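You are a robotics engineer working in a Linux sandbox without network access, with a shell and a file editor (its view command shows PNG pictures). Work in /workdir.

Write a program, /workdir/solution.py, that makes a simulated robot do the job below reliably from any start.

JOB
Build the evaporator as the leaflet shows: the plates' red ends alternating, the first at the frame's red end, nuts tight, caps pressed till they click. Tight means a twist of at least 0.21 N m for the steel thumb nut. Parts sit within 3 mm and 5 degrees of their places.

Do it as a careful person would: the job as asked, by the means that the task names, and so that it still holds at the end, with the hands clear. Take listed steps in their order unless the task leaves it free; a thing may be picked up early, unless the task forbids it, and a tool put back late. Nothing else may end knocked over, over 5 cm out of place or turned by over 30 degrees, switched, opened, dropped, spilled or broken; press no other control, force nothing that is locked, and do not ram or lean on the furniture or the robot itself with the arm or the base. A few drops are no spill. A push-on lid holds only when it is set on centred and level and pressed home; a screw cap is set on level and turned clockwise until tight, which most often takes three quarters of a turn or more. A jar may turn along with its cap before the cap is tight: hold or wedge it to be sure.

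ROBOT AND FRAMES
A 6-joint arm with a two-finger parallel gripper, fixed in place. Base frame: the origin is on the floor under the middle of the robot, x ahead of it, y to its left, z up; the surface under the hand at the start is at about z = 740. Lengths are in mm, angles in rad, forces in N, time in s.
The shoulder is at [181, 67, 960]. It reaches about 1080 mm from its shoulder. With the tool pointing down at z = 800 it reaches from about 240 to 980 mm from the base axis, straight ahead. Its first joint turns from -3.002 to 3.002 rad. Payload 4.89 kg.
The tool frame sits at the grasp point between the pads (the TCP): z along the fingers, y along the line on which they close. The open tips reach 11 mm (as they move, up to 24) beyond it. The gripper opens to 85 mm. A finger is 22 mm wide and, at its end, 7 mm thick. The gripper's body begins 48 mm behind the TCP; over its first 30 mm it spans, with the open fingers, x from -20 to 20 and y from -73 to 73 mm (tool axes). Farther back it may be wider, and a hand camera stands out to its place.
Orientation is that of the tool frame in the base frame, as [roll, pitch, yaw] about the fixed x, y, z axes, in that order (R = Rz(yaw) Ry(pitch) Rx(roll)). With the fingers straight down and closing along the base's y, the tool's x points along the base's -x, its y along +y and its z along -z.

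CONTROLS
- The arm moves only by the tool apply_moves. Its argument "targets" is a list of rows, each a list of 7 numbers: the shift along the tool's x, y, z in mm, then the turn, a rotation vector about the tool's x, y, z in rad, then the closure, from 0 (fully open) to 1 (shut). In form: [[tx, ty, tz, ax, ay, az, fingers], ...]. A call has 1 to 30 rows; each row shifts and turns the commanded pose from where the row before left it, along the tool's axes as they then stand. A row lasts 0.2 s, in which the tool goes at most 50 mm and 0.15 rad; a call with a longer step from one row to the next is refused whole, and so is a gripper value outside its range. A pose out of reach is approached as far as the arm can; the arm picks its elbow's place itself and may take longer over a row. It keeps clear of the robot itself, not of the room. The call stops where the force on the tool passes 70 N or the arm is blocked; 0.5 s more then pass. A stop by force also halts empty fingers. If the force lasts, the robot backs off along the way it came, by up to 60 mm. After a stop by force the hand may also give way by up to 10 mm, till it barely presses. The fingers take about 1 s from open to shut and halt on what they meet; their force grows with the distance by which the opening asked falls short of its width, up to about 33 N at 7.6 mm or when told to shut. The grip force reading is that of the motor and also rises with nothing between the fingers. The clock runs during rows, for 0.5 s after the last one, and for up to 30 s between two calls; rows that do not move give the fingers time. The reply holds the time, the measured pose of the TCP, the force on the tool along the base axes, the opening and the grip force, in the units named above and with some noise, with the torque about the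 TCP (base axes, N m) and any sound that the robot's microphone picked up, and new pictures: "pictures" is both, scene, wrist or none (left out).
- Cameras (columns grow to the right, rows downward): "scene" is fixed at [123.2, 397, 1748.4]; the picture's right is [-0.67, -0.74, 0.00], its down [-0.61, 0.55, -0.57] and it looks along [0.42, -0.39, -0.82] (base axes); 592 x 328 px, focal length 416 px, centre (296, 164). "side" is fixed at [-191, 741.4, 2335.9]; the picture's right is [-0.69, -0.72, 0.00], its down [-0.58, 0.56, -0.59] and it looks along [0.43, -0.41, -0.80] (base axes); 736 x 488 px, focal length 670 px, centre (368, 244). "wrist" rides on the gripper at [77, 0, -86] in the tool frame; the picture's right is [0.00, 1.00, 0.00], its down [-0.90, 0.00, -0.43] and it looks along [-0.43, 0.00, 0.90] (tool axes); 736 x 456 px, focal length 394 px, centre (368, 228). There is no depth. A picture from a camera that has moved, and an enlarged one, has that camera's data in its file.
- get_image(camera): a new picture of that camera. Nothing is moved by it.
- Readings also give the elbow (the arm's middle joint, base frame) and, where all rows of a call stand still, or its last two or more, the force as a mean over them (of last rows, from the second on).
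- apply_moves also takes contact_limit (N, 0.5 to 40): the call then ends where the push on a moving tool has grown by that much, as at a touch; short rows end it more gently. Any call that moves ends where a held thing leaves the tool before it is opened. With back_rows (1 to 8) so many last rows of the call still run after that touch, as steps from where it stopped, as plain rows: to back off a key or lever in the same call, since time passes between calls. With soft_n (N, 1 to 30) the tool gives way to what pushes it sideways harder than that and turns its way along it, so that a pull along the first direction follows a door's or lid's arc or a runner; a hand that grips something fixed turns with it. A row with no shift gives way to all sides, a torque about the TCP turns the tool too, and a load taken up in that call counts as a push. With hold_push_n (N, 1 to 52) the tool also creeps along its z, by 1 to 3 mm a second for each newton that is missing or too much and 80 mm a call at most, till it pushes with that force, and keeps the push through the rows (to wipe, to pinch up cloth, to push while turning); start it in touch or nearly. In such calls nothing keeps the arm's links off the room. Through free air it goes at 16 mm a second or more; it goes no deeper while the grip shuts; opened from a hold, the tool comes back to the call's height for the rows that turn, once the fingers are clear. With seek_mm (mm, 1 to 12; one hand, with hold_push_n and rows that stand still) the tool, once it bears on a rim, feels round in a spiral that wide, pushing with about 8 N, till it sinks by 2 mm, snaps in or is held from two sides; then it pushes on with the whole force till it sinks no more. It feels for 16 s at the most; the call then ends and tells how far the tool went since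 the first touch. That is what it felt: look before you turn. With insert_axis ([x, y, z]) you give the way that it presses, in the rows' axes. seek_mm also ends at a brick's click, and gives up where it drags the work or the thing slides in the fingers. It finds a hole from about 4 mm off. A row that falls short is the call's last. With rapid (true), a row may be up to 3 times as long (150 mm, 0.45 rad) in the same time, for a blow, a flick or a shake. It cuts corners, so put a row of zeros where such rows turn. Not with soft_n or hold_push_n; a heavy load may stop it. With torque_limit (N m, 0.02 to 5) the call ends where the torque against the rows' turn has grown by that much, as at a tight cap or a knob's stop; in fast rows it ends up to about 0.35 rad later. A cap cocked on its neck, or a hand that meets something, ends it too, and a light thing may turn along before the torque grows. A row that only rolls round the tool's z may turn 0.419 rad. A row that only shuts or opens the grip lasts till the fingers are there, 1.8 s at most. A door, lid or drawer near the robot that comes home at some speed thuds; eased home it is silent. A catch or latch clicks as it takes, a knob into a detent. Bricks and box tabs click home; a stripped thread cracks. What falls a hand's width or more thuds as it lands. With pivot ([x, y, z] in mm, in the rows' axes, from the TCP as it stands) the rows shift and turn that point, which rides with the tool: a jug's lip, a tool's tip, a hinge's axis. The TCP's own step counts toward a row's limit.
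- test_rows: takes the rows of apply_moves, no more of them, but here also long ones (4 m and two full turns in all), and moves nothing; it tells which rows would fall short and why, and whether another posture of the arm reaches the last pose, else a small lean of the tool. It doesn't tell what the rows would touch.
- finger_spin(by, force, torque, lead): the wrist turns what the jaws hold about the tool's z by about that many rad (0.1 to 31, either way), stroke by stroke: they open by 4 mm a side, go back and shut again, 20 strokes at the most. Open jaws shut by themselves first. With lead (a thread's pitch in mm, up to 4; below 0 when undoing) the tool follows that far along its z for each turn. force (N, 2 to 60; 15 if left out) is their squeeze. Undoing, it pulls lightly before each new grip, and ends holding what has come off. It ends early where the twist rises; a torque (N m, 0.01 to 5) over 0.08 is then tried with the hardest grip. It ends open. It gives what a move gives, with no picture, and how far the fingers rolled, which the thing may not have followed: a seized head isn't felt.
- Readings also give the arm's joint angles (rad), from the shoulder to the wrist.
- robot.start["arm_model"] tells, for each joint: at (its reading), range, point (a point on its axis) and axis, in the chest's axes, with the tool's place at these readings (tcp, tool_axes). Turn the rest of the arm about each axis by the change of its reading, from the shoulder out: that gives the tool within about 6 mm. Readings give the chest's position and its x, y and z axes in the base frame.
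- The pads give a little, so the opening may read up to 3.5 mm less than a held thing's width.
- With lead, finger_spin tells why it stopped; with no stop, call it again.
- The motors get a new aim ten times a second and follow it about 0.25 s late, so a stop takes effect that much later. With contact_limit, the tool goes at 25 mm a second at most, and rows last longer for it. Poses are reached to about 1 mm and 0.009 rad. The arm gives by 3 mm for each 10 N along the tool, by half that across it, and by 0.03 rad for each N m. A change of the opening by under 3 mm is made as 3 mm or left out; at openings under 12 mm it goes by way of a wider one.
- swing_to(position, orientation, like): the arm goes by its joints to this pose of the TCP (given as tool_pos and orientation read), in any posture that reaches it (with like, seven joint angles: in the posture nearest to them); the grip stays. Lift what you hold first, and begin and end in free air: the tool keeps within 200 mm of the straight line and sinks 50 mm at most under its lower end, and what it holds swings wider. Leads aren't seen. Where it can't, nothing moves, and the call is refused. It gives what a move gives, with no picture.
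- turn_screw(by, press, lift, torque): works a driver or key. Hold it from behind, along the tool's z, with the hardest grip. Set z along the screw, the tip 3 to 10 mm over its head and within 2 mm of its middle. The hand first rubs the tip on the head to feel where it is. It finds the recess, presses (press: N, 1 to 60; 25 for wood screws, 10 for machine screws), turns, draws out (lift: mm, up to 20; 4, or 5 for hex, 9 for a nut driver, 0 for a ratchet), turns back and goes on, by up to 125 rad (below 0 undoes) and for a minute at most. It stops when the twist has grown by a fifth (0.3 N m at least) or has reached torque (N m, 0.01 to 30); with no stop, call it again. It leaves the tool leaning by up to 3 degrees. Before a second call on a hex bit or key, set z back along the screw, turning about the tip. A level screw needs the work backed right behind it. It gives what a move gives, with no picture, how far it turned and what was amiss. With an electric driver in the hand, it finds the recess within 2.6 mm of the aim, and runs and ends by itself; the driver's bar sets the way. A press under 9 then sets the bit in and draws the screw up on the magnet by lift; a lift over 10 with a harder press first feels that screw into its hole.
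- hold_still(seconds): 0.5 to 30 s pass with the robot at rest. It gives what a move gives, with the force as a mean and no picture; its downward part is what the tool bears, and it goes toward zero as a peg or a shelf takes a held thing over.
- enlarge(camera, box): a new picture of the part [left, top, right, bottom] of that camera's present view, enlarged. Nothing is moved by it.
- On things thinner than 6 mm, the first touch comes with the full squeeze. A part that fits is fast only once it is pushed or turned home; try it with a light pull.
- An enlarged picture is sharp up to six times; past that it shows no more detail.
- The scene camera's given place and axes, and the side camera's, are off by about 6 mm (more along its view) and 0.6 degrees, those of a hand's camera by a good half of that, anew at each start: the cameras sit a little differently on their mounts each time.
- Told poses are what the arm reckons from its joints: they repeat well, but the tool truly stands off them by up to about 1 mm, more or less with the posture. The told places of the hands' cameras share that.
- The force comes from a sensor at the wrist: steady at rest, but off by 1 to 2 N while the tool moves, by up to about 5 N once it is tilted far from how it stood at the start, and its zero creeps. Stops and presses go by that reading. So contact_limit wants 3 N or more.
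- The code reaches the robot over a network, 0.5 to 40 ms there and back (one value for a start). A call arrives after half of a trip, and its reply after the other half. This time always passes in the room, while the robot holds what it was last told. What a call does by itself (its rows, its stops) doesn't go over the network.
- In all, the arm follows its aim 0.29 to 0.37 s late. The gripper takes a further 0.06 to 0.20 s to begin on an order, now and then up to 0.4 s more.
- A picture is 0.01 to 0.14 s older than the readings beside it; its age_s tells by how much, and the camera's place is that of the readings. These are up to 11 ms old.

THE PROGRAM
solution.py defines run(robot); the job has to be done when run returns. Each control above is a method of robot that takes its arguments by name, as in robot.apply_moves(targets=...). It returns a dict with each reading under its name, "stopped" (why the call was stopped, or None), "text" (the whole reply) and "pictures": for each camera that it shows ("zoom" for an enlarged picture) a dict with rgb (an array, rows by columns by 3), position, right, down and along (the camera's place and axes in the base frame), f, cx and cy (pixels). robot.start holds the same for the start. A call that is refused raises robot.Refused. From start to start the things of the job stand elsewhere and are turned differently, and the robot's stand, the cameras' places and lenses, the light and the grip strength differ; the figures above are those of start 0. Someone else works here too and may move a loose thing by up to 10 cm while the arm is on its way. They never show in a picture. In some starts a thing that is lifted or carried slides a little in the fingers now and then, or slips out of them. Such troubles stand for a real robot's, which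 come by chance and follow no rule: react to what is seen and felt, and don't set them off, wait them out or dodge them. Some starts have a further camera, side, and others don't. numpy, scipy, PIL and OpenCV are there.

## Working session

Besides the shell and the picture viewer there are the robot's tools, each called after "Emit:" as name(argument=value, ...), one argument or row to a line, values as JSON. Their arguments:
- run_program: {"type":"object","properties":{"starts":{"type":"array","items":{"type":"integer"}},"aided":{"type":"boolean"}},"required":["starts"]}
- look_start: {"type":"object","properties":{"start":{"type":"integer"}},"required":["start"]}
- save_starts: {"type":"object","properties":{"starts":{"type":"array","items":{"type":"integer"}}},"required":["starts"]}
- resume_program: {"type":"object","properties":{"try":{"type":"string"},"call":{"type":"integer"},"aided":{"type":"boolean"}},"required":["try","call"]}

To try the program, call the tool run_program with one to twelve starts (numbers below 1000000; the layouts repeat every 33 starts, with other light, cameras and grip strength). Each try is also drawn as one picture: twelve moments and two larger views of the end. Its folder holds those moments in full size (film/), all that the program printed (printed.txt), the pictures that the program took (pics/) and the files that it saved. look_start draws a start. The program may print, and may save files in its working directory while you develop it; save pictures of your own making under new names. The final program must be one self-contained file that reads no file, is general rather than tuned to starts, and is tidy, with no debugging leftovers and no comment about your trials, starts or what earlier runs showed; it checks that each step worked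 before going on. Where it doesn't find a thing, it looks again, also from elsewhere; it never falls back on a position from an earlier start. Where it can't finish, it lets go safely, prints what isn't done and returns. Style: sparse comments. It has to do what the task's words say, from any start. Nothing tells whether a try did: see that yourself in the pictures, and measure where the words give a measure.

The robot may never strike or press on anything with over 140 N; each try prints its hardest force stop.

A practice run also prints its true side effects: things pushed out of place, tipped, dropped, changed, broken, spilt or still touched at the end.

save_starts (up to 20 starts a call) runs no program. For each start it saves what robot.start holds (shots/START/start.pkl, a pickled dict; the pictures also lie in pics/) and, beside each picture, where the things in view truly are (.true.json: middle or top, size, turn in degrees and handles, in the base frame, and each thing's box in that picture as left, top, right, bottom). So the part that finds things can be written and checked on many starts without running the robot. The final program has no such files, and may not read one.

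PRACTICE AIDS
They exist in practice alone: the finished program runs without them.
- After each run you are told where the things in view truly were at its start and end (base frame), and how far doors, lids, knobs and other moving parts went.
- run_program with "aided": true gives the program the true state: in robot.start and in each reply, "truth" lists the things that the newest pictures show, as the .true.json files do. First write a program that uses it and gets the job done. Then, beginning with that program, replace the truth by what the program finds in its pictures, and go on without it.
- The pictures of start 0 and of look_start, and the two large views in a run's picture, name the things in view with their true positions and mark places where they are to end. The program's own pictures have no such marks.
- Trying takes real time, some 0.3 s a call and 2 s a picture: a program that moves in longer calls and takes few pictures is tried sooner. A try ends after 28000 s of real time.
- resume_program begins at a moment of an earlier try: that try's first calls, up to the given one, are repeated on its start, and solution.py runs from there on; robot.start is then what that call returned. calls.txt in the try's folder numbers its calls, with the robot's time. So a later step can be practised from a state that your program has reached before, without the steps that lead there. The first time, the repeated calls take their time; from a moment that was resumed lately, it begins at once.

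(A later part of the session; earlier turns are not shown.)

```bash
cd /workdir && cat src/b_see.py
```

```text
# ---------------------------------------------------------------- the parts' edges

BLUE, RED, YELLOW, DARK, BEAD, ANY, STEEL = range(7)
SHADES = {BLUE: (-1, 0, 1), RED: (1, -1, 0), YELLOW: (0, 1, -1), DARK: (-1 / 3,) * 3, STEEL: (1, 0, -1)}
LEAST_STEP = vec(0.12, 0.12, 0.12, 0.12, 0.15, 0.05, 0.12)


def samples(points, tangents, kind, low, fillet):
    """Rows of: point, the point that counts instead where its wall faces the camera (NaN: none), tangent, fillet, kind."""
    return np.column_stack([points, low, tangents, np.tile([fillet, kind], (len(points), 1))])


def line(a, b, z, kind, n, wall=0.0, fillet=0.0):
    """An edge that has its colour on the left."""
    a, b = vec(*a, z), vec(*b, z)
    points = a + np.outer((np.arange(n) + 0.5) / n, b - a)
    return samples(points, np.tile(unit(b - a), (n, 1)), kind, points - wall * UP, fillet)


def ring(x, y, z, radius, kind, n, wall=0.0, flare=0.0, hole=False):
    a = (np.arange(n) + 0.5) * 2 * np.pi / n
    out = np.column_stack([np.cos(a), np.sin(a), 0 * a])
    points = vec(x, y, z) + radius * out
    return samples(points, np.cross(UP, out) * (-1 if hole else 1), kind, points + flare * out - wall * UP, 0)


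def roller(y, z, radius, half, kind, n):
    """The edges of a cylinder that lies along y; of a coloured one, only the outline."""
    a = np.linspace(-1, 1, n + 2)
    out = np.column_stack([np.sin(a), 0 * a, np.cos(a)])
    ends = [samples(vec(0, y + s * half, z) + radius * out, np.cross(out, [0, s, 0]), kind,
                    vec(0, y + s * half, z) + radius * out * (1 if kind == ANY else -1), 0) for s in (-1, 1)]
    sides = [line((0, y + s - s * half), (0, y + s * half - s), z, kind, n, fillet=radius) for s in (-1, 1)]
    return np.vstack(ends + sides)


def box(low, high):
    return vec(*low), vec(*high)


STUDS = [(-33, -46), (33, 46), (33, -46), (-33, 46)]
PINS = [(-91, 0), (91, 0)]
PORTS = [(69, -13.5), (69, 13.5), (-69, -13.5), (-69, 13.5)]
RACK, BED, PIN_TOP, STUD_TOP, PLATE_PITCH = 14.0, 24.0, 73.5, 81.0, 4.0
COVER_TOP, HANDLE_TOP, PORT_TOP = 6.0, 26.0, 32.0
STACK_TOP = BED + 8 * PLATE_PITCH
LEAFLET_WIDTH = 425.0


def frame_edges():
    rim = dict(wall=7.6, fillet=1.5)
    return np.vstack([line((-114, -58), (100, -58), 12.9, BLUE, 50, **rim),
                      line((100, 58), (-114, 58), 12.9, BLUE, 50, **rim),
                      line((-118.1, 56), (-118.1, -56), 12.9, BLUE, 56, **rim),
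                      line((118.3, -56), (118.3, 56), 12.9, RED, 36, **rim),
                      line((103.75, -56), (103.75, -32), 14.4, BLUE, 10), line((103.75, 32), (103.75, 56), 14.4, BLUE, 10)]
                     + [ring(x, y, STUD_TOP, 3.15, ANY, 20, wall=np.nan) for x, y in STUDS])


def plate_edges():
    edges = [line((-76, -25.2), (76, -25.2), 3, BEAD, 40), line((50, 25.1), (-50, 25.1), 3, BEAD, 28),
             line((83.5, 26), (83.5, 8), 3.7, RED, 8), line((83.5, -8), (83.5, -26), 3.7, RED, 8),
             line((100, 8), (100, 21), 3.7, RED, 6, wall=3), line((100, -21), (100, -8), 3.7, RED, 6, wall=3)]
    for s in (-1, 1):
        edges += [line((s * 80.9, -21), (s * 80.9, -7), 3, BEAD, 8), line((s * 55.1, 22), (s * 62.9, 2), 3, BEAD, 8),
                  line((s * 67, -1.4), (s * 77, -2.6), 3, BEAD, 5), ring(s * 68.9, 13.4, 3, 9.77, BEAD, 24)]
    return np.vstack(edges)


def cover_edges():
    corners = [(-105, -57), (105, -57), (105, 57), (-105, 57)]
    return np.vstack([line(a, b, COVER_TOP, BLUE, int(norm(vec(*a) - b) / 4), wall=np.nan)
                      for a, b in zip(corners, corners[1:] + corners)]
                     + [ring(x, y, PORT_TOP, 5.5, DARK, 24) for x, y in PORTS])


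FIXED = 1e5
# How firmly a fit holds on to: shift x, y, z; turn x, y, z; the swell of all edges by blur or glare.
LEVEL = vec(0.02, 0.02, FIXED, FIXED, FIXED, 1, FIXED)
RAISED = vec(0.02, 0.02, 1, FIXED, FIXED, 1, FIXED)
TILTED = vec(0.02, 0.02, 0.05, 2, 2, 1, FIXED)
ROUND = vec(0.02, 0.02, FIXED, FIXED, FIXED, FIXED, 2)
CENTRED = vec(0.02, 0.02, FIXED, FIXED, FIXED, FIXED, FIXED)
PINCHED = vec(0.02, 0.02, 0.05, FIXED, 2, 1, FIXED)
SLIDING = vec(2, 2, 0.02, FIXED, FIXED, FIXED, 2)
STILL = np.full(7, FIXED)
WIDE, NEAR = (9, 6, 4, 2.5, 1.5, 1.2), (4, 2.5, 1.5, 1.2)


class Part:
    """A kind of part; its origin is the middle of its underside, and x points to its red end."""

    def __init__(self, name, edges, size, hold, count=1, width=0.0, opening=0.0, tips=0.0, waist=0.0):
        self.name, self.edges, self.height, self.hold, self.count = name, edges, size[2], hold, count
        self.box = box((-size[0] / 2, -size[1] / 2, 0), (size[0] / 2, size[1] / 2, size[2]))
        self.corners = np.array(list(product(*zip(*self.box))))
        self.small, self.round, self.span = size[0] < 50, size[0] == size[1], max(20.0, 0.6 * size[1])
        # Its width between the pads, their opening on the way in, the heights of their tips and of the hold.
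        self.width, self.opening, self.tips, self.waist = width, opening, tips, waist


FRAME = Part("frame", frame_edges(), (240, 120, 14), TILTED)
PLATE = Part("channel plate", plate_edges(), (200, 56, 4), TILTED, 8, width=56, opening=70, tips=-2.5, waist=1.5)
COVER = Part("pressure plate", cover_edges(), (210, 114, 6), TILTED, width=12, opening=34, tips=8.5, waist=15)
NUT = Part("nut", ring(0, 0, 15, 4.3, DARK, 32), (28, 28, 15), ROUND, 4, width=27.5, opening=46, tips=2.5, waist=10)
CAP = Part("cap", ring(0, 0, 17.5, 10.85, YELLOW, 48, wall=17, flare=0.4), (22, 22, 18), ROUND, 4,
           width=21.6, opening=40, tips=9, waist=14)
LYING_NUT = Part("lying nut", np.vstack([roller(-2.5, 13.6, 13.6, 5, ANY, 10), roller(5, 13.6, 8.3, 2.5, ANY, 5)]),
                 (28, 15, 28), LEVEL, width=15, opening=35, tips=6, waist=14)
LYING_CAP = Part("lying cap", roller(0, 10.6, 10.6, 8.8, YELLOW, 10), (22, 18, 22), LEVEL,
                 width=18, opening=31, tips=4, waist=11)
FAMILY = {part: kinds for kinds in [(PLATE,), (COVER,), (NUT, LYING_NUT), (CAP, LYING_CAP)] for part in kinds}
STUD_EDGES = ring(0, 0, STUD_TOP - 2, 4, STEEL, 40, wall=np.nan)
PORT_EDGES = ring(0, 0, STACK_TOP + PORT_TOP - 0.5, 5.5, DARK, 32)
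NUT_RIM = ring(0, 0, 15, 13.45, ANY, 56, wall=np.nan)
NUT_FACE = np.vstack([NUT_RIM, ring(0, 0, 15, 4.3, ANY, 24, hole=True)])


def finger_boxes(gap):
    y, z = gap / 2, tip_reach(gap)
    one = [((-12, y - 0.5, z - 40), (12, y + 8.5, z + 0.5)), ((-15, y + 2, z - 80), (15, y + 19, z - 8)),
           ((-21, y - 8, -60), (21, y + 26, z - 42)), ((-15, y, -70), (15, 75, z - 52))]
    return [box(lo, hi) for lo, hi in one] + [box((lo[0], -hi[1], lo[2]), (hi[0], -lo[1], hi[2])) for lo, hi in one]


# ---------------------------------------------------------------- pictures

def camera_of(picture):
    axes = np.array([picture["right"], picture["down"], picture["along"]], float).T
    return Pose(picture["position"], Rotation.from_matrix(axes).as_matrix())


class View:
    """A picture of the hand camera, which is told to sit at `eye` on the tool and truly sits off that by `mount`."""

    def __init__(self, picture, eye, mount, gap, screens):
        self.f, self.centre = picture["f"], vec(picture["cx"] - 0.5, picture["cy"] - 0.5)
        self.told = camera_of(picture)
        self.tool = self.told @ eye.inv()
        self.screens = [(self.tool, b) for b in finger_boxes(gap)] + screens
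        self.remount(mount)
        rgb = picture["rgb"].astype(np.float32)
        grey = rgb[(np.ptp(rgb, axis=2) < 0.3 * rgb.mean(2)) & (rgb.mean(2) > 70) & (rgb.max(2) < 250)]
        white = np.median(grey[grey.sum(1) >= np.median(grey.sum(1))], 0) if len(grey) > 2000 else vec(1, 1, 1)
        self.rgb = rgb / (150 * white / white.mean()).astype(np.float32)

    def sample(self, kind, uv):
        """At a grid of pixels, the shade in which a kind of edge stands out."""
        rgb = cv2.remap(self.rgb, uv.astype(np.float32), None, cv2.INTER_LINEAR, borderMode=cv2.BORDER_REPLICATE)
        if kind == ANY:
            return np.log(rgb + 0.15)
        return -np.log(rgb.mean(2) + 0.15) if kind == BEAD else rgb @ np.float32(SHADES[kind])

    def remount(self, mount):
        self.camera = self.told @ Pose(mount[:3], rotv(mount[3:]))

    def pixels(self, points):
        p = self.camera.inv().at(points)
        return self.f * p[..., :2] / np.maximum(p[..., 2:], 1) + self.centre

    def rays(self, uv):
        uv = np.asarray(uv, float)
        return np.concatenate([(uv - self.centre) / self.f, np.ones(uv.shape[:-1] + (1,))], -1) @ self.camera.R.T

    def on_level(self, uv, z):
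        d = self.rays(uv)
        return self.camera.t + d * (z - self.camera.t[2]) / np.minimum(d[..., 2:], -0.05)

    def in_line(self, a, b, within):
        """Whether two points lie on much the same line of sight."""
        return norm(np.subtract(*self.on_level(self.pixels([a, b]), TABLE))) < within

    def inside(self, uv):
        h, w = self.rgb.shape[:2]
        return ((uv > 1) & (uv < [w - 2, h - 2])).all(-1)

    def shows(self, points, screens=()):
        """Which points lie in the picture with no known box in front of them."""
        points = np.atleast_2d(points)
        seen = self.inside(self.pixels(points))
        for pose, (low, high) in [*self.screens, *screens]:
            local = pose.inv()
            eye = local.at(self.camera.t)
            way = local.at(points) - eye + 1e-9
            a, b = (low - eye) / way, (high - eye) / way
            seen &= np.maximum(np.minimum(a, b).max(1), 0) > np.minimum(np.maximum(a, b).min(1), 1)
        return seen

    def outline(self, edges, pose):
        """Edges as they show from here: their points, the ways along and across them, and which of them count."""
        P, T = pose.at(edges[:, :3]), edges[:, 6:9] @ pose.R.T
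        facing = (np.cross(T, pose.R[:, 2]) * (self.camera.t - P)).sum(1) > 0
        usable = ~facing | np.isfinite(edges[:, 5])
        P = np.where((facing & usable)[:, None], pose.at(edges[:, 3:6]), P)
        out = unit(np.cross(T, self.camera.t - P))
        return P + out * edges[:, 9:10], T, out, usable

    def match(self, edges, pose, reach, screens=()):
        """Looks across each edge for its like. Gives the model points, the normals of the planes through the
        camera and the edges found, which were found, which should show, and a pixel's size."""
        eye, kind = self.camera.t, edges[:, 10].astype(int)
        P, T, out, usable = self.outline(edges, pose)
        pixel = float(np.median(np.linalg.norm(P - eye, axis=1))) / self.f
        step, blur = pixel / 2, max(0.9 * pixel, reach / 8)
        k = int((reach + 3 * max(blur, 1)) / step)
        s = np.arange(-k, k + 1) * step
        uv = self.pixels(P[:, None] + out[:, None] * s[:, None])
        shown = usable & self.inside(uv).all(1) & self.shows(P + out, screens) & self.shows(P - out, screens)
        score = np.zeros(uv.shape[:2])
        for c in np.unique(kind):
            i = kind == c
            cut = self.sample(c, uv[i]).astype(float)
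            if c == BEAD:
                sigma = max(blur, 0.9) / step
                score[i] = -2 * sigma ** 2 * gaussian_filter1d(cut, sigma, axis=1, order=2, mode="nearest")
            else:
                slope = -2.5 * blur / step * gaussian_filter1d(cut, blur / step, axis=1, order=1, mode="nearest")
                score[i] = np.sqrt((slope ** 2).mean(2)) if c == ANY else slope
        rows = np.arange(len(P))
        peak = np.zeros(score.shape, bool)
        peak[:, 1:-1] = (score[:, 1:-1] >= score[:, :-2]) & (score[:, 1:-1] > score[:, 2:])
        peak &= (np.abs(s) <= reach) & (score > LEAST_STEP[kind, None])
        j = np.argmax(np.where(peak, score * (1 - 0.4 * (s / reach) ** 2), -1), 1).clip(1, 2 * k - 1)
        a, b, c = score[rows, j - 1], score[rows, j], score[rows, j + 1]
        offset = s[j] + step * np.clip(0.5 * (a - c) / np.minimum(a - 2 * b + c, -1e-9), -1, 1)
        normal = unit(np.cross(T, eye - P - out * offset[:, None]))
        return P, normal, shown & peak.any(1), shown, pixel


def solve(J, miss, scale, hold, held=0.0):
    """A robust least-squares step; `hold` ties each unknown to where it was at first, `held` ago."""
    x = np.zeros(J.shape[1])
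    for spread in (4, 2, 1, 1):
        w = 1 / (1 + ((miss + J @ x) / (spread * scale)) ** 2)
        x = -np.linalg.solve(J.T @ (J * w[:, None]) + np.diag(hold ** 2), J.T @ (w * miss) + hold ** 2 * held)
    return x


def pose_terms(pose, P, normal):
    local = normal @ pose.R
    return np.hstack([local, np.cross(pose.inv().at(P), local)])


class Fit:
    """The pose at which some edges best match a view, and the share of the visible ones that agree."""

    def __init__(self, edges, pose, view, hold, reaches=NEAR, screens=()):
        moved = np.zeros(7)
        for reach in reaches:
            pixel = norm(pose.t - view.camera.t) / view.f
            P, normal, found, shown, pixel = view.match(edges, pose, max(reach, 1.6 * pixel), screens)
            J = np.column_stack([pose_terms(pose, P, normal), np.ones(len(P))])[found]
            miss = (normal * (P - view.camera.t)).sum(1)[found]
            x = solve(J, miss, max(reach / 5, pixel / 3), hold, moved)
            pose, moved = pose @ Pose(x[:3], rotv(x[3:6])), moved + np.r_[x[:6], 0]
        agree = np.abs(miss + J @ x) < max(0.45, 0.7 * pixel)
        self.pose, self.count, self.share = pose, int(agree.sum()), agree.sum() / max(shown.sum(), 1)
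        self.firmness = float(np.linalg.eigvalsh(J[agree, :2].T @ J[agree, :2])[0])

    def good(self, share=0.6, firmness=5.0):
        return self.share >= share and self.firmness >= firmness


def refit(part, pose, view, share, reaches=NEAR):
    """A part's pose near where it is thought to be, or None; a nut whose bore glints is known by its rim."""
    fits = (Fit(edges, pose, view, part.hold, reaches) for edges in [part.edges] + [NUT_FACE] * (part is NUT))
    return next((fit.pose for fit in fits if fit.good(share, 4)), None)


def calibrate(views, pose):
    """The hand camera's true place on its mount and the frame's pose, from several views of the frame."""
    mount, hold = np.zeros(6), np.r_[0.3, 0.3, 0.3, 60, 60, 60, LEVEL[:6]]
    for reach in (9, 7, 5, 3, 2, 1.5, 1.2):
        J, miss = [], []
        for view in views:
            view.remount(mount)
            P, normal, found, _, _ = view.match(FRAME.edges, pose, reach)
            J.append(np.hstack([-pose_terms(view.camera, P, normal), pose_terms(pose, P, normal)])[found])
            miss.append((normal * (P - view.camera.t)).sum(1)[found])
        x = solve(np.vstack(J), np.concatenate(miss), reach / 4, hold, np.r_[mount, np.zeros(6)])
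        mount, pose = mount + x[:6], pose @ Pose(x[6:9], rotv(x[9:]))
    return mount, pose


# ---------------------------------------------------------------- finding parts

def patches(view, colour, z):
    """Patches of a colour, laid on the level z: middle, length, width, and the heading of the long side."""
    r, g, b = cv2.split(cv2.GaussianBlur(view.rgb, (0, 0), 0.7))
    mask = {"red": (r > 1.45 * g) & (r - g > 0.15), "blue": (b > 1.4 * r) & (b - r > 0.12) & (b > 1.1 * g),
            "yellow": (g > 1.7 * b) & (g - b > 0.2) & (g > 0.72 * r), "brass": (r > 1.2 * b) & (r - b > 0.1)}[colour]
    for contour in cv2.findContours(mask.astype(np.uint8), cv2.RETR_EXTERNAL, cv2.CHAIN_APPROX_NONE)[0]:
        if len(contour) >= 12:
            points = view.on_level(contour[:, 0], z)[:, :2].astype(np.float32)
            middle, (length, width), angle = cv2.minAreaRect(points)
            yield vec(*middle, z), max(length, width), min(length, width), np.radians(angle + 90 * (width > length))


def heading_across(a, b):
    return np.arctan2(*(a - b)[1::-1]) + np.pi / 2


def guess_frames(view):
    for middle, length, width, heading in patches(view, "red", TABLE + 12):
        if 50 < length < 135 and width < 34:
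            for side in (-1, 1):
                for slide in [0] if length > 110 else [length / 2 - 60, 60 - length / 2]:
                    yield flat(*middle[:2], TABLE, heading + side * np.pi / 2) @ Pose([-112, slide, 0])


def guess_plates(view):
    for z in (TABLE + RACK, TABLE):
        tabs = [p[0] for p in patches(view, "red", z + 3.7) if 13 < p[1] < 30 and p[2] > 8]
        for a, b in permutations(tabs, 2):
            if 29 < norm(a - b) < 39:
                yield flat(*(a + b)[:2] / 2, z, heading_across(a, b)) @ Pose([-91.5, 0, 0])


def guess_covers(view):
    for middle, length, width, heading in patches(view, "blue", TABLE + COVER_TOP):
        if 150 < length < 235 and 90 < width < 135:
            for slide in [0] if length > 200 else [length / 2 - 105, 105 - length / 2]:
                yield flat(*middle[:2], TABLE, heading) @ Pose([slide, 0, 0])


def guess_aslant(part, view, known):
    """Ways in which a fallen plate may lie, from a pair of its red tabs or of its ports that no known one has."""
    colour, mark = ("red", vec(91.5, 17, 3.7)) if part is PLATE else ("brass", vec(69, 13.5, PORT_TOP))
    taken = [view.pixels(pose.at(mark * [x, y, 1])) for pose in known for x in (-1, 1) for y in (-1, 1)]
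    eye, span = view.camera.t, 2 * mark[1]
    rays = [p[0] - eye for p in patches(view, colour, TABLE) if 12 < p[1] < 48 and p[2] > 0.35 * p[1]
            and all(norm(view.pixels(p[0]) - uv) > 10 for uv in taken)]
    for (a, b), roll in product(permutations(rays, 2), np.arange(-0.9, 1, 0.3)):
        rise = b * span * np.sin(roll) / b[2]
        depth = max(np.roots([(b - a) @ (b - a), 2 * (b - a) @ rise, rise @ rise - span ** 2]).real)
        middle, y = eye + (depth * (a + b) + rise) / 2, unit(depth * (b - a) + rise)
        if -15 < middle[2] - mark[2] - TABLE < 110 and view.shows(middle)[0]:
            x = unit(np.cross(y, UP))
            for pitch in np.arange(-0.5, 0.55, 0.1):
                R = np.column_stack([x, y, np.cross(x, y)]) @ rotv([0, pitch, 0])
                pose = Pose(middle - R @ (mark * [1, 0, 1]), R)
                if -20 < pose.at(part.corners)[:, 2].min() - TABLE < 90:
                    yield pose


def guess_caps(view, z):
    """Yellow patches of a cap's size, and both ends of longer ones."""
    for middle, length, width, heading in patches(view, "yellow", z + 9):
        if 16 < width < 45 and length < 75:
            for slide in [0] if length < 36 else [0, length / 2 - 13, 13 - length / 2]:
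                yield flat(*middle[:2], z).shifted(slide * rotz(heading)[:, 0])


def guess_nuts(view, z, screens, lying=False):
    """Dark spots of a bore's size in an even grey ring; for lying nuts, grey patches that glint and stand alone."""
    h, w = view.rgb.shape[:2]
    corners = view.on_level([[0, 0], [w, 0], [0, h], [w, h]], z)[:, :2]
    low = np.maximum(corners.min(0), view.camera.t[:2] - 550)
    high = np.minimum(corners.max(0), view.camera.t[:2] + 550)
    x, y = np.meshgrid(np.arange(low[0], high[0]), np.arange(low[1], high[1]))
    uv = view.pixels(np.dstack([x, y, np.full(x.shape, z + NUT.height)]))
    dark, tint = view.sample(BEAD, uv), np.ptp(view.sample(ANY, uv), axis=2)
    radius = np.hypot(*np.mgrid[-24:25, -24:25])

    def mean(image, inner, outer):
        kernel = ((radius >= inner) & (radius <= outer)).astype(np.float32)
        return cv2.filter2D(image, -1, kernel / kernel.sum())

    if lying:
        detail = np.abs(mean(dark, 0, 1) - mean(dark, 0, 4)).clip(0, 0.1)
        score = 6 * (cv2.GaussianBlur(detail, (0, 0), 6) - mean(detail, 19, 24))
    else:
        around = mean(dark, 6.5, 11)
        score = mean(dark, 0, 3.3) - around - 1.5 * np.sqrt(np.maximum(mean(dark ** 2, 6.5, 11) - around ** 2, 0))
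    score *= view.inside(uv) * (mean(tint, 6.5, 11) < 0.25)
    rows, cols = np.nonzero((score > 0.08) & (score == cv2.dilate(score, np.ones((15, 15), np.uint8))))
    poses = [flat(x[rows[i], cols[i]], y[rows[i], cols[i]], z) for i in np.argsort(-score[rows, cols])]
    return [pose for pose in poses if view.shows(pose.t + NUT.height * UP, screens)[0]]


def distinct(part, fits, view):
    """The poses of the good fits, the surest first, without those that stand for the same part."""
    kept = []
    for fit in sorted(fits, key=lambda f: -f.count - 10 * (f.pose.t[2] > TABLE + RACK / 2)):
        if fit.good() and fit.count > 0.33 * len(part.edges) and not any(view.in_line(fit.pose.t, p.t, 18) for p in kept):
            kept.append(fit.pose)
    return kept


def find_plates(part, view, fallen=False, known=()):
    """The frames or plates of a kind in a view: flat ones, and where one has fallen also slanted ones."""
    guesses = {FRAME: guess_frames, PLATE: guess_plates, COVER: guess_covers}[part](view)
    rough = [Fit(part.edges, pose, view, LEVEL, WIDE) for pose in guesses]
    fits = [Fit(part.edges, fit.pose, view, RAISED if part is PLATE else TILTED) for fit in rough if fit.good(0.2)]
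    if fallen:
        sure = [*known, *(fit.pose for fit in fits if fit.good(0.88))]
        rough = [Fit(part.edges, pose, view, TILTED, WIDE[:3]) for pose in guess_aslant(part, view, sure)]
        best = sorted(rough, key=lambda fit: -fit.count)[:16]
        fits += [fit for fit in (Fit(part.edges, fit.pose, view, TILTED, WIDE[1:]) for fit in best) if fit.good(0.7)]
    return distinct(part, fits, view)


def upside_down(part, pose, view):
    """Whether the top of a nut or cap shows a sharp ring: the nut's boss or the cap's mouth."""
    radius = 8.5 if part is NUT else 7.0
    a, r = np.meshgrid(np.arange(0, 6.28, 0.35 / radius), radius + 0.35 * np.arange(-6, 7))
    uv = view.pixels(pose.at(np.dstack([r * np.cos(a), r * np.sin(a), 0 * a + part.height])))
    face = cv2.GaussianBlur(view.sample(BEAD, uv), (0, 0), 0.8)
    across, along = (np.abs(slope[2:-2]).max(0) for slope in np.gradient(face))
    return np.mean(across - 1.5 * along) > 0.012


def is_grey(pose, view):
    """Whether the wheel of a lying nut is without colour."""
    uv = view.pixels(pose.at([[(x, y, 26) for x in (-7, -3, 3, 7)] for y in (-5, -2.5, 0)]))
    return np.median(np.ptp(view.sample(ANY, uv), axis=2)) < 0.2


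def sweep(part, pose, view):
    """The shifts and turns of a lying part at which most of its edges show; a strong edge counts no more than a faint one."""
    shifts, turns = np.mgrid[-12:12.1:0.8, -12:12.1:0.8, 0:1].reshape(3, -1).T, np.arange(0, 6.28, 0.2)
    moves = (view.pixels(pose.t + shifts) - view.pixels(pose.t))[:, None]
    shade = np.log(view.rgb.mean(2) + 0.15) if part is LYING_NUT else view.rgb @ np.float32(SHADES[YELLOW]) / 4
    shade, scores = cv2.GaussianBlur(shade, (0, 0), 0.8), []
    for turn in turns:
        P, T, out, _ = view.outline(part.edges, pose @ flat(0, 0, 0, turn))
        across, along = (np.abs(np.subtract(*(cv2.remap(shade, np.float32(view.pixels(P + s * way) + moves), None, 1)
                                              for s in (-0.8, 0.8)))) for way in (out, T))
        score = (across - along).clip(-0.02, 0.05).mean(1).reshape(31, 31)
        scores.append((score * (score == cv2.dilate(score, np.ones((5, 5), np.uint8)))).ravel())
    best = np.unravel_index(np.argsort(scores, axis=None)[-16:], np.shape(scores))
    return [(pose @ flat(0, 0, 0, turns[i])).shifted(shifts[k]) for i, k in zip(*best)]


def find_small(part, view, z, screens, possible):
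    """The nuts or caps on a level, at places that are possible: standing either way up, or lying."""
    guesses = guess_caps(view, z) if CAP in FAMILY[part] else guess_nuts(view, z, screens, part is LYING_NUT)
    guesses = list(filter(possible, guesses))
    if part is CAP:
        fits = [Fit(CAP.edges, pose, view, ROUND, WIDE[1:], screens) for pose in guesses]
    elif part is NUT:
        fits = [Fit(NUT.edges, pose, view, ROUND, NEAR[1:], screens) for pose in guesses[:30]]
        fits = [fit for fit in fits if fit.good(0.9) and (
            Fit(NUT_RIM, fit.pose, view, STILL, [1.6]).share > 0.3 or upside_down(NUT, fit.pose, view))]
    else:
        fits = [Fit(part.edges, pose, view, LEVEL, NEAR[1:], screens)
                for guess in guesses[:8] for pose in sweep(part, guess, view)]
        fits = [fit for fit in fits if part is LYING_CAP or is_grey(fit.pose, view)]
    return distinct(part, fits, view)


def find_leaflet(first, second):
    """The standing leaflet, as a list of one box or none, from the print that two views have in common."""
    sift = cv2.SIFT_create(contrastThreshold=0.02)
    (keys, looks), (keys2, looks2) = (
        sift.detectAndCompute(cv2.convertScaleAbs(v.rgb.mean(2), alpha=150), None) for v in (first, second))
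    if min(len(keys), len(keys2)) < 30:
        return []
    pairs = [m for m, n in cv2.BFMatcher().knnMatch(looks, looks2, k=2) if m.distance < 0.85 * n.distance]
    a = unit(first.rays(np.reshape([keys[m.queryIdx].pt for m in pairs], (-1, 2))))
    b = unit(second.rays(np.reshape([keys2[m.trainIdx].pt for m in pairs], (-1, 2))))
    across, base = np.cross(a, b), second.camera.t - first.camera.t
    depth = (np.cross(base, b) * across).sum(1) / ((across ** 2).sum(1) + 1e-12)
    points = first.camera.t + a * depth[:, None]
    points = points[(np.abs(unit(across) @ base) < 3) & (depth > 80) & (depth < 900) & (points[:, 2] > TABLE + 30)]
    best = points[:0]
    for p, q, r in np.random.default_rng(0).choice(points, (400, 3)) if len(points) >= 20 else []:
        normal = unit(np.cross(q - p, r - p))
        near = points[np.abs((points - p) @ normal) < 5]
        if norm(normal[:2]) > 0.5 and len(near) > len(best):
            best = near
    if len(best) < 20:
        return []
    normal = np.linalg.svd(best - best.mean(0), full_matrices=False)[2][2]
    normal *= np.sign(normal @ (first.camera.t - best[0]))
    along = unit(np.cross(UP, normal))
    pose = Pose(best.mean(0), np.column_stack([along, np.cross(normal, along), normal]))
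    x, y, _ = np.sort(pose.inv().at(best), axis=0).T
    margin = np.clip(LEAFLET_WIDTH - (x[-2] - x[1]), 20, 60)
    return [(pose, box((x[1] - margin, (TABLE - pose.t[2]) / pose.R[2, 1], -120), (x[-2] + margin, y[-2] + 25, 2)))]
```

```bash
cd /workdir && sed -n 1,400p src/c_job.py
```

```text
# ---------------------------------------------------------------- room for the hand

HIGH = TABLE + 320.0
CARRY = TABLE + 110.0
THREAD_START, CAP_SEAT = STACK_TOP + 12.0, STACK_TOP + 14.5
TIGHT, HOLDING = 0.42, 0.25
SWING = 1.9


def hand_balls(gap):
    """Balls that cover the hand and its camera, in the tool's axes: x, y, z, radius."""
    y, z = gap / 2, tip_reach(gap)
    finger = [(x, y + 4, z - up, 4.5) for x in (-7, 0, 7) for up in (4, 12)]
    finger += [(0, y + 8, z - 26, 12), (0, y + 12, z - 50, 18), (0, 46, -65, 26)]
    body = [(0, 0, -85, 44), (0, 0, -130, 48), (0, 0, -185, 48), (0, 0, -242, 60), (77, 0, -86, 25), (48, 0, -100, 24)]
    return np.array(finger + [(x, -y, z, r) for x, y, z, r in finger] + body)


def clearance(centres, radii, boxes):
    least = 1e3
    for pose, (low, high) in boxes:
        p = pose.inv().at(centres)
        outside = np.maximum(low - p, p - high)
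        least = min(least, (np.linalg.norm(outside.clip(0), axis=1) + outside.max(1).clip(None, 0) - radii).min())
    return least


def grip_on(part, turn, pitch, lean=0.0):
    """The tool's pose in the part's axes; a pitched pad keeps its lowest corner at the part's tip height."""
    R = rotv([lean, 0, 0]) @ down(turn, pitch)
    aside = 0.0 if not part.round else 8 * abs(np.sin(pitch))
    beyond = (part.waist - part.tips - (11 - aside) * abs(np.sin(pitch))) / np.cos(pitch)
    tips = part.waist * UP + R[:, 2] * beyond - R[:, 0] * aside * np.sign(pitch)
    return Pose(tips - R[:, 2] * tip_reach(part.width), R)


def squared(part, in_hand):
    """A plate's pose in the tool's axes, set square to the pads and midway between them; a thin one may lean."""
    x = unit(in_hand.R[:, 0] * [1, 0, 1])
    z = unit(np.cross(x, in_hand.R[:, 1] * ([1, 1, 1] if part is PLATE else [0, 1, 0])))
    return Pose(in_hand.at(part.waist * UP) * [1, 0, 1] - part.waist * z, np.column_stack([x, np.cross(z, x), z]))


def on_table(pose):
    return flat(*pose.t[:2], TABLE, pose.yaw)


def apart(a, b):
    return norm((a.t - b.t)[:2])


class Slipped(Failed):
    pass


# ---------------------------------------------------------------- the job

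class Job:
    def __init__(self, robot):
        self.robot, self.arm = robot, Arm(robot)
        self.eye, self.mount = self.arm.pose.inv() @ camera_of(robot.start["pictures"]["wrist"]), np.zeros(6)
        self.frame, self.sightings, self.berths, self.leaflet, self.racks = None, [], {}, [], []
        self.loose = {part: [] for part in FAMILY}
        self.built, self.missed, self.surveys = [], [], 0
        self.held, self.in_hand, self.awry, self.lost_at = None, None, False, None

    def fitted(self, part):
        return [seat for kind, seat in self.built if kind is part]

    def spare(self, part):
        return [(kind, pose) for kind in FAMILY[part] for pose in self.loose[kind]]

    def doubts(self, pose):
        """How often the hand has come away empty from a place."""
        return sum(apart(pose, old) < 25 for old in self.missed)

    # ---- getting about

    def room(self, tool, gap, boxes):
        """The least distance of the hand, the wrist and the forearm from some boxes."""
        arm, balls = self.arm, hand_balls(gap)
        centre, out, _, _ = arm.wrist(tool.t, tool.R[:, 2])
        end = arm.forearm_end(tool)
        links = [centre - arm.WRIST_LINK * out] + [end + (arm.base - end) * s for s in (0, 0.08, 0.16, 0.24, 0.32)]
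        return clearance(np.vstack([tool.at(balls[:, :3]), links]), np.r_[balls[:, 3], [55] * len(links)], boxes)

    def go(self, goal, gap=None):
        """Travels through free air, round the front of the leaflet where that is in the way."""
        arm, routes = self.arm, []

        def room(pose):
            if not arm.reaches(pose):
                return -100
            load = (pose @ self.in_hand).at(self.held.edges[::8, :3]) if self.held else [pose.t]
            return min(self.room(pose, arm.gap, self.leaflet), clearance(load, 10, self.leaflet))

        goal = arm.pulled_in(goal)
        front = unit(self.leaflet[0][0].R[:, 2] * [1, 1, 0]) if self.leaflet else np.zeros(3)
        enough = min(20, room(arm.aim), room(goal)) - 3
        for a, b in [(0, 0), (0, 70), (70, 0), (70, 70), (140, 0), (0, 140), (140, 140), (250, 70), (70, 250), (250, 250)]:
            route = [pose.shifted(d * front) for pose, d in ((arm.aim, a), (goal, b)) if d] + [goal]
            legs = zip([arm.aim] + route, route)
            routes.append((min(room(pose) for leg in legs for pose in arm.path(*leg, 12)), route))
            if routes[-1][0] >= enough:
                break
        arm.move(*max(routes, key=lambda r: r[0])[1], gap=gap)
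        self.check_grip()
        if arm.read["stopped"] and norm(arm.pose.t - goal.t) > 25:
            raise Failed("the arm did not get through: %s" % arm.read["stopped"])

    def raised(self, tool):
        """The tool's pose lifted until the fingertips and what they hold are over the studs."""
        lowest = tool.at([0, 0, tip_reach(self.held.width if self.held else 0)])[2]
        if self.held:
            lowest = min(lowest, (tool @ self.in_hand).at(self.held.corners)[:, 2].min())
        return tool.shifted(max(0.0, CARRY - lowest) * UP)

    def rise(self):
        start = self.arm.aim
        top = self.raised(start)
        if self.arm.reaches(top):
            self.arm.move(top, step=25)
        else:
            self.arm.move(start.shifted(30 * UP), self.arm.pulled_in(top), step=25)
        self.check_grip()

    def bring_in(self):
        """Carries a nut or cap low over the table towards the frame, so that it has not far to fall."""
        start, boxes = self.arm.aim.shifted(30 * UP), self.leaflet + self.bulk() + self.studs()
        way = (start.shifted((self.frame.t - start.t) * [s, s, 0]) for s in np.arange(0, 1, 0.04))
        free = list(takewhile(lambda pose: self.arm.reaches(pose) and self.room(pose, self.arm.gap, boxes) > 40, way))
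        if free:
            self.arm.move(start, start, free[-1])
            self.check_grip()

    def fits_grip(self, part):
        return part.width - 4.5 < self.arm.gap < max(part.width, part.height) + 2.5

    def check_grip(self):
        if "left the tool" in str(self.arm.read["stopped"]) or self.held and not self.fits_grip(self.held):
            raise Slipped("a part slipped out of the fingers")

    # ---- looking

    def look(self):
        picture = self.robot.get_image(camera="wrist")["pictures"]["wrist"]
        return View(picture, self.eye, self.mount, self.arm.gap, self.leaflet)

    def look_from(self, radius, bearing, z=HIGH, turn=0.0, pitch=0.0):
        spot = self.arm.base + radius * vec(np.cos(bearing), np.sin(bearing), 0)
        self.go(Pose([*spot[:2], z], down(bearing + turn, pitch)), FULL_GAP)
        return self.look()

    def look_round(self, point, z):
        """Views of a point from three sides, each from a place well clear of the leaflet."""
        radius, bearing = norm((point - self.arm.base)[:2]), self.arm.bearing(point)
        for back, aside, turn in ((60, 0, 0), (20, -50, 1.57), (20, 50, -1.57)):
            yield self.look_from(max(radius - back, 380), bearing + aside / radius, z, turn)

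    def survey(self, middle):
        """Views of the table on both sides of a bearing; each survey looks from other places."""
        spots = [[(460, -0.6), (460, 0), (460, 0.6), (700, 0.6), (700, 0.2), (700, -0.2), (700, -0.6)],
                 [(540, -0.3), (400, 0), (540, 0.3), (540, 0.9), (800, 0.75), (800, 0.4), (620, 0), (800, -0.4),
                  (800, -0.75), (540, -0.9)],
                 [(680, a) for a in np.arange(-1.05, 1.1, 0.35)] + [(400, a) for a in (0.9, 0.3, -0.3, -0.9)]]
        self.surveys += 1
        self.go(Pose([*self.arm.aim.t[:2], HIGH], down(self.arm.bearing(self.arm.aim.t))))
        for radius, turn in spots[(self.surveys - 1) % len(spots)]:
            yield self.look_from(radius, middle + turn)

    def begin(self):
        """Finds the frame and the leaflet, calibrates the hand camera on the frame, and lists the loose parts."""
        arm, scene = self.arm, self.robot.start["pictures"]["scene"]
        eye, along = vec(*scene["position"]), vec(*scene["along"])
        middle = arm.bearing(eye + along * (TABLE - eye[2]) / along[2])
        for _ in range(4):
            views = list(self.survey(middle))
            frames = [(norm(pose.t - view.camera.t), pose) for view in views for pose in find_plates(FRAME, view)]
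            if not frames:
                continue
            seen = min(frames, key=lambda f: f[0])[1]
            radius, middle = norm((seen.t - arm.base)[:2]), arm.bearing(seen.t)
            pair = [self.look_from(radius - 60, middle + a, HIGH - 20, -2 * a, 0.45) for a in (-0.11, 0.11)]
            self.leaflet = find_leaflet(*pair)
            close = [self.look_from(radius - back, middle, TABLE + z, turn) for back, z, turn in
                     [(110, 220, 0), (40, 190, 1.57), (0, 120, 1.57), (0, 120, 0), (0, 120, -1.57), (40, 190, -1.57)]]
            seen = (find_plates(FRAME, close[0]) + [seen])[0]
            mount, frame = calibrate(close, on_table(seen))
            fits = [Fit(FRAME.edges, frame, view, RAISED) for view in close]
            if all(fit.good(0.5) and abs(fit.pose.t[2] - TABLE) < 3 for fit in fits):
                break
        else:
            raise Failed("the frame was not found")
        self.mount, self.frame, self.sightings = mount, frame, [(v.tool, fit.pose) for v, fit in zip(close, fits)]
        for view in views + pair:
            view.remount(mount)
        self.leaflet = find_leaflet(*pair)
        for view in views:
            view.screens += self.leaflet
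        for part in PLATE, COVER, NUT, CAP:
            for view in views + close[:1]:
                self.notice(part, view)
        self.search(COVER)
        self.berths = {part: list(self.loose[part]) for part in (PLATE, COVER)}
        for pose in self.loose[PLATE]:
            bars = [box((x - 7, -42, 0), (x + 7, 42, RACK)) for x in (-55, 55)]
            if sum(apart(pose, other) < 100 for other in self.loose[PLATE]) < 3:
                bars.append(box((-50, -12, 0), (50, 12, RACK - 3)))
            self.racks += [(on_table(pose), bar) for bar in bars]

    def plates_in(self, view, part, fallen):
        known = [self.frame @ seat for seat in self.fitted(part)] if part is PLATE else []
        return [(part, pose) for pose in find_plates(part, view, fallen, known) if not any(
            view.in_line(pose.t, other.t, 12) and norm(turn_of(pose.R.T @ other.R)) < 0.13 for other in known)]

    def small_parts_in(self, view, part, lying, fallen):
        """The loose nuts or caps in a view; fallen ones may lie on their side, or rest on a rack or on what is built."""
        def possible(pose):
            rests = not ground or clearance([on_table(pose).t], 0, ground) < 1.5
            return rests and not any(view.in_line(pose.t, other.t, 18) for _, other in seen)

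        screens = [(self.frame, box((-122, -62, 0), (122, 62, STUD_TOP + 10)))]
        if part is NUT:
            screens += [(pose, box(p.box[0] - [3, 3, RACK], p.box[1] + [3, 3, 28 if p is COVER else 3]))
                        for p in (PLATE, COVER) for pose in self.loose[p]]
        handle = STACK_TOP + HANDLE_TOP, [(self.frame, box((-40, -6, 0), (40, 6, 1)))]
        cover = STACK_TOP + COVER_TOP, [(self.frame, COVER.box)]
        ledges, table = (RACK, self.racks + [(self.frame, FRAME.box)]), (0, [])
        levels = [(part, handle), (part, cover), (part, ledges), (part, table), (lying, cover), (lying, table)]
        seen = []
        for kind, (z, ground) in levels if fallen else [(part, table)]:
            hidden = self.bulk() + self.studs() if ground else screens
            seen += [(kind, pose) for pose in find_small(kind, view, TABLE + z, hidden, possible)]
        return seen

    def notice(self, part, view, fallen=False):
        """Brings the list of loose parts of a kind up to date, also with fallen ones; gives those that the view shows."""
        finder = self.small_parts_in if part.small else self.plates_in
        seen = finder(view, *FAMILY[part], fallen or part in (LYING_NUT, LYING_CAP))
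        for _, pose in seen:
            self.forget(part, pose)
        for kind, pose in seen:
            self.loose[kind].append(pose)
        return [pose for kind, pose in seen if kind is part]

    def forget(self, part, pose):
        for kind in FAMILY[part]:
            self.loose[kind] = [other for other in self.loose[kind] if apart(other, pose) > part.span]

    def search(self, part):
        """Looks for missing parts of a kind: round the hand, then all over the table, and twice more if there is none."""
        middle = self.arm.bearing(self.frame.t)
        first = chain(self.look_round(self.arm.aim.t, TABLE + 250), self.survey(middle))
        more = chain(self.survey(middle), self.survey(middle))
        for views, enough in (first, part.count - len(self.fitted(part))), (more, 1):
            while sum(self.doubts(pose) < 3 for _, pose in self.spare(part)) < enough and (view := next(views, None)):
                self.notice(part, view, views is more or self.lost_at is not None)
        if not self.spare(part):
            raise Failed("a %s is nowhere to be seen" % part.name)

    def bulk(self):
        """Boxes round what has been built so far."""
        def post(x, y, half, top):
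            return self.frame, box((x - half, y - half, 0), (x + half, y + half, top))

        boxes = [(self.frame, box((-100, -28, 0), (100, 28, BED + PLATE_PITCH * len(self.fitted(PLATE)))))]
        if self.fitted(COVER):
            boxes += [(self.frame, box((-102, -54, STACK_TOP), (102, 54, STACK_TOP + COVER_TOP - 2))),
                      (self.frame, box((-40, -6, 0), (40, 6, STACK_TOP + 23)))]
            boxes += [post(x, y, 8, STACK_TOP + PORT_TOP - 2.5) for x, y in PORTS]
        return boxes + [post(*seat.t[:2], part.width / 2, seat.t[2] + part.height) for part, seat in self.built if part.round]

    def see_frame(self, view, guessed=False):
        """Measures the frame anew, by the pressure plate once that hides it; tells whether its place is sure."""
        load = [(view.tool @ self.in_hand, self.held.box)] if self.held else []
        part, z = (COVER, STACK_TOP) if self.fitted(COVER) else (FRAME, 0)
        fit = Fit(part.edges, self.frame.shifted(z * UP), view, RAISED, WIDE[1:], self.bulk() + load)
        unmoved = not guessed and fit.good(0.55, 3) and apart(fit.pose, self.frame) < (2.5 if z else 2)
        clear = fit.good(0.7, 15) and fit.count >= (70 if z else 90)
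        if clear and not (unmoved and (self.held or part is COVER)):
            self.frame = on_table(fit.pose)
        if part is FRAME and fit.good(0.7) and fit.count >= 45:
            self.sightings.append((view.tool, fit.pose))
        return clear or unmoved

    def frame_for(self, tool):
        """The frame as it was last seen with the hand placed like this, so that the camera's errors cancel."""
        alike = (seen for then, seen in reversed(self.sightings)
                 if apart(then, tool) < 30 and then.R[:, 0] @ tool.R[:, 0] > 0.9 and apart(seen, self.frame) < 2.5)
        return on_table(next(alike, self.frame))

    def find_frame(self):
        """Looks for the frame all round where it last stood, with what is held off to one side of the view."""
        last = self.frame
        front = last.R[:, 1] * np.sign(last.R[:, 1] @ (self.arm.base - last.t))
        self.rise()
        for (back, along), turn in product([(140, 30), (230, 100), (60, 100)], (0, np.pi)):
            R = down(last.yaw + turn)
            self.go(Pose(last.t + back * front + along * R[:, 0] + 170 * UP, R))
            view = self.look()
            for self.frame in [last, *guess_frames(view)]:
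                if self.see_frame(view, self.frame is not last):
                    return
            self.frame = last
        raise Failed("the frame is no longer to be seen")

    def see_held(self, view, lifted=True):
        """Fits the part between the fingers; a round one that has been lifted can only have slid down."""
        part = self.held
        hold = SLIDING if lifted and part.round else PINCHED if lifted and part is COVER else part.hold
        for reaches in NEAR, (14,) + WIDE:
            fit = Fit(NUT_FACE if part is NUT else part.edges, view.tool @ self.in_hand, view, hold, reaches)
            if fit.good(0.6, 0.5 if hold is SLIDING else 3):
                seen = view.tool.inv() @ fit.pose
                self.in_hand = seen if part.small else squared(part, seen)
                return True
        return False

    # ---- picking up

    def choose_grip(self, part, pose):
        """The most upright grip that the arm reaches with room for the fingers and that has not missed yet, or None."""
        others = [(p, kind.box) for kind, poses in self.loose.items() for p in poses if 8 < apart(p, pose) < 250]
        boxes = self.leaflet + others + self.bulk() + self.studs() + [(self.frame, FRAME.box)]
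        boxes += [rack for rack in self.racks if apart(rack[0], pose) < 200]
        if not part.small:
            boxes.append((on_table(pose), box((-200, -200, -50), (200, 200, -5))))
            racked = abs(pose.t[2] - TABLE - RACK) < 3 and any(apart(pose, berth) < 20 for berth in self.berths[PLATE])
            levels = [[grip_on(part, turn, 0, s * lean).shifted([way * slide, 0, -4.5 * (racked and part is PLATE)])
                       for turn, s, way in product((0, np.pi), (-1, 1), (-1, 1))]
                      for slide in range(0, 85 if part is PLATE else 1, 14) for lean in (0, 0.03, 0.06, 0.1, 0.14)]
        else:
            levels = [[grip_on(part, turn, pitch) for turn in np.arange(0, 6.28, 0.131 if part.round else np.pi / 2)]
                      for pitch in (0, 0.1, -0.1, 0.2, -0.2, -0.3, -0.4, -0.5, -0.6, -0.7, -0.8, -0.9)]
            if not part.round:
                # One that has rolled against a rack can be taken by the top of its faces.
                levels.insert(5, [grip_on(part, turn, pitch).shifted((RACK + 1.5 - part.tips) * UP)
                                  for turn in (0, np.pi) for pitch in (0, -0.2)])
        best = (-np.inf, None)
        for grips in levels:
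            for grip in grips:
                tool = pose @ grip
                if self.arm.reaches(tool) and self.arm.reaches(tool.shifted(32 * UP)):
                    room = min(self.room(tool.shifted(up * UP), part.opening, boxes) for up in (0, 40))
                    misses = sum(norm((tool.t - old.t) * [1, 1, 3]) < 20 and abs(tool.R[:, 1] @ old.R[:, 1]) > 0.94
                                 for old in self.missed)
                    worth = min(room, 7) - 0.3 * abs(self.arm.roll(tool))
                    worth -= 6 * misses if part.round else 3 * misses + 0.5 * abs(grip.t[0]) ** 0.5
                    best = (worth, grip) if room > -12 and worth > best[0] else best
            if best[0] > 2:
                break
        return best[1]

    def studs(self):
        return [(self.frame, box((x - 4, y - 4, 0), (x + 4, y + 4, STUD_TOP))) for x, y in STUDS]

    def fetch(self, part):
        """Picks up a part: one that lies on others or has just been lost comes first, else the nearest."""
        def order(item):
            pose, near = item[1], self.arm.base if self.lost_at is None else self.lost_at
            raised = max(0, pose.at(part.corners)[:, 2].max() - TABLE - RACK - 8)
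            return part.small and self.doubts(pose) // 2, norm(pose.t - near) - 20 * raised

        for _ in range(20):
            self.search(part)
            grips = ((kind, pose, self.choose_grip(kind, pose)) for kind, pose in sorted(self.spare(part), key=order))
            choice = next((choice for choice in grips if choice[2]), None)
            if choice is None:
                self.loose.update({kind: [] for kind in FAMILY[part]})
            elif self.take(*choice):
                if self.held is part and not self.awry:
                    return
                if part.round:
                    self.stand_up(part)
                else:
                    self.see_held(self.look())
                    self.put_aside()
        raise Failed("no %s could be picked up" % part.name)

    def take(self, part, pose, grip):
        """One try at picking up the part that was seen at a pose. A small one that keeps looking like a lying
        one from afar but not from near by leans on something, and is gripped where it seemed to be."""
        arm, least, lying = self.arm, 0.6 if part.small else 0.75, part.small and not part.round
        rough = pose if lying and self.doubts(pose) >= 3 and pose.t[2] < TABLE + 1 else None
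        self.forget(part, pose)
        tool = pose @ grip
        self.go(self.raised(tool), part.opening)
        view = self.look()
        seen = self.notice(part, view, self.lost_at is not None or part.small and self.doubts(pose) > 0)
        tries = [(p, NEAR) for p in seen + [pose] if apart(p, pose) < part.span] + [(pose, WIDE)]
        pose = next(filter(None, (refit(part, p, view, least, reaches) for p, reaches in tries)), rough)
        grip = pose and self.choose_grip(part, pose)
        if not grip:
            self.missed += [tool] * part.small
            return False
        for kind in NUT, CAP:
            if kind not in FAMILY[part]:
                self.notice(kind, view)
```

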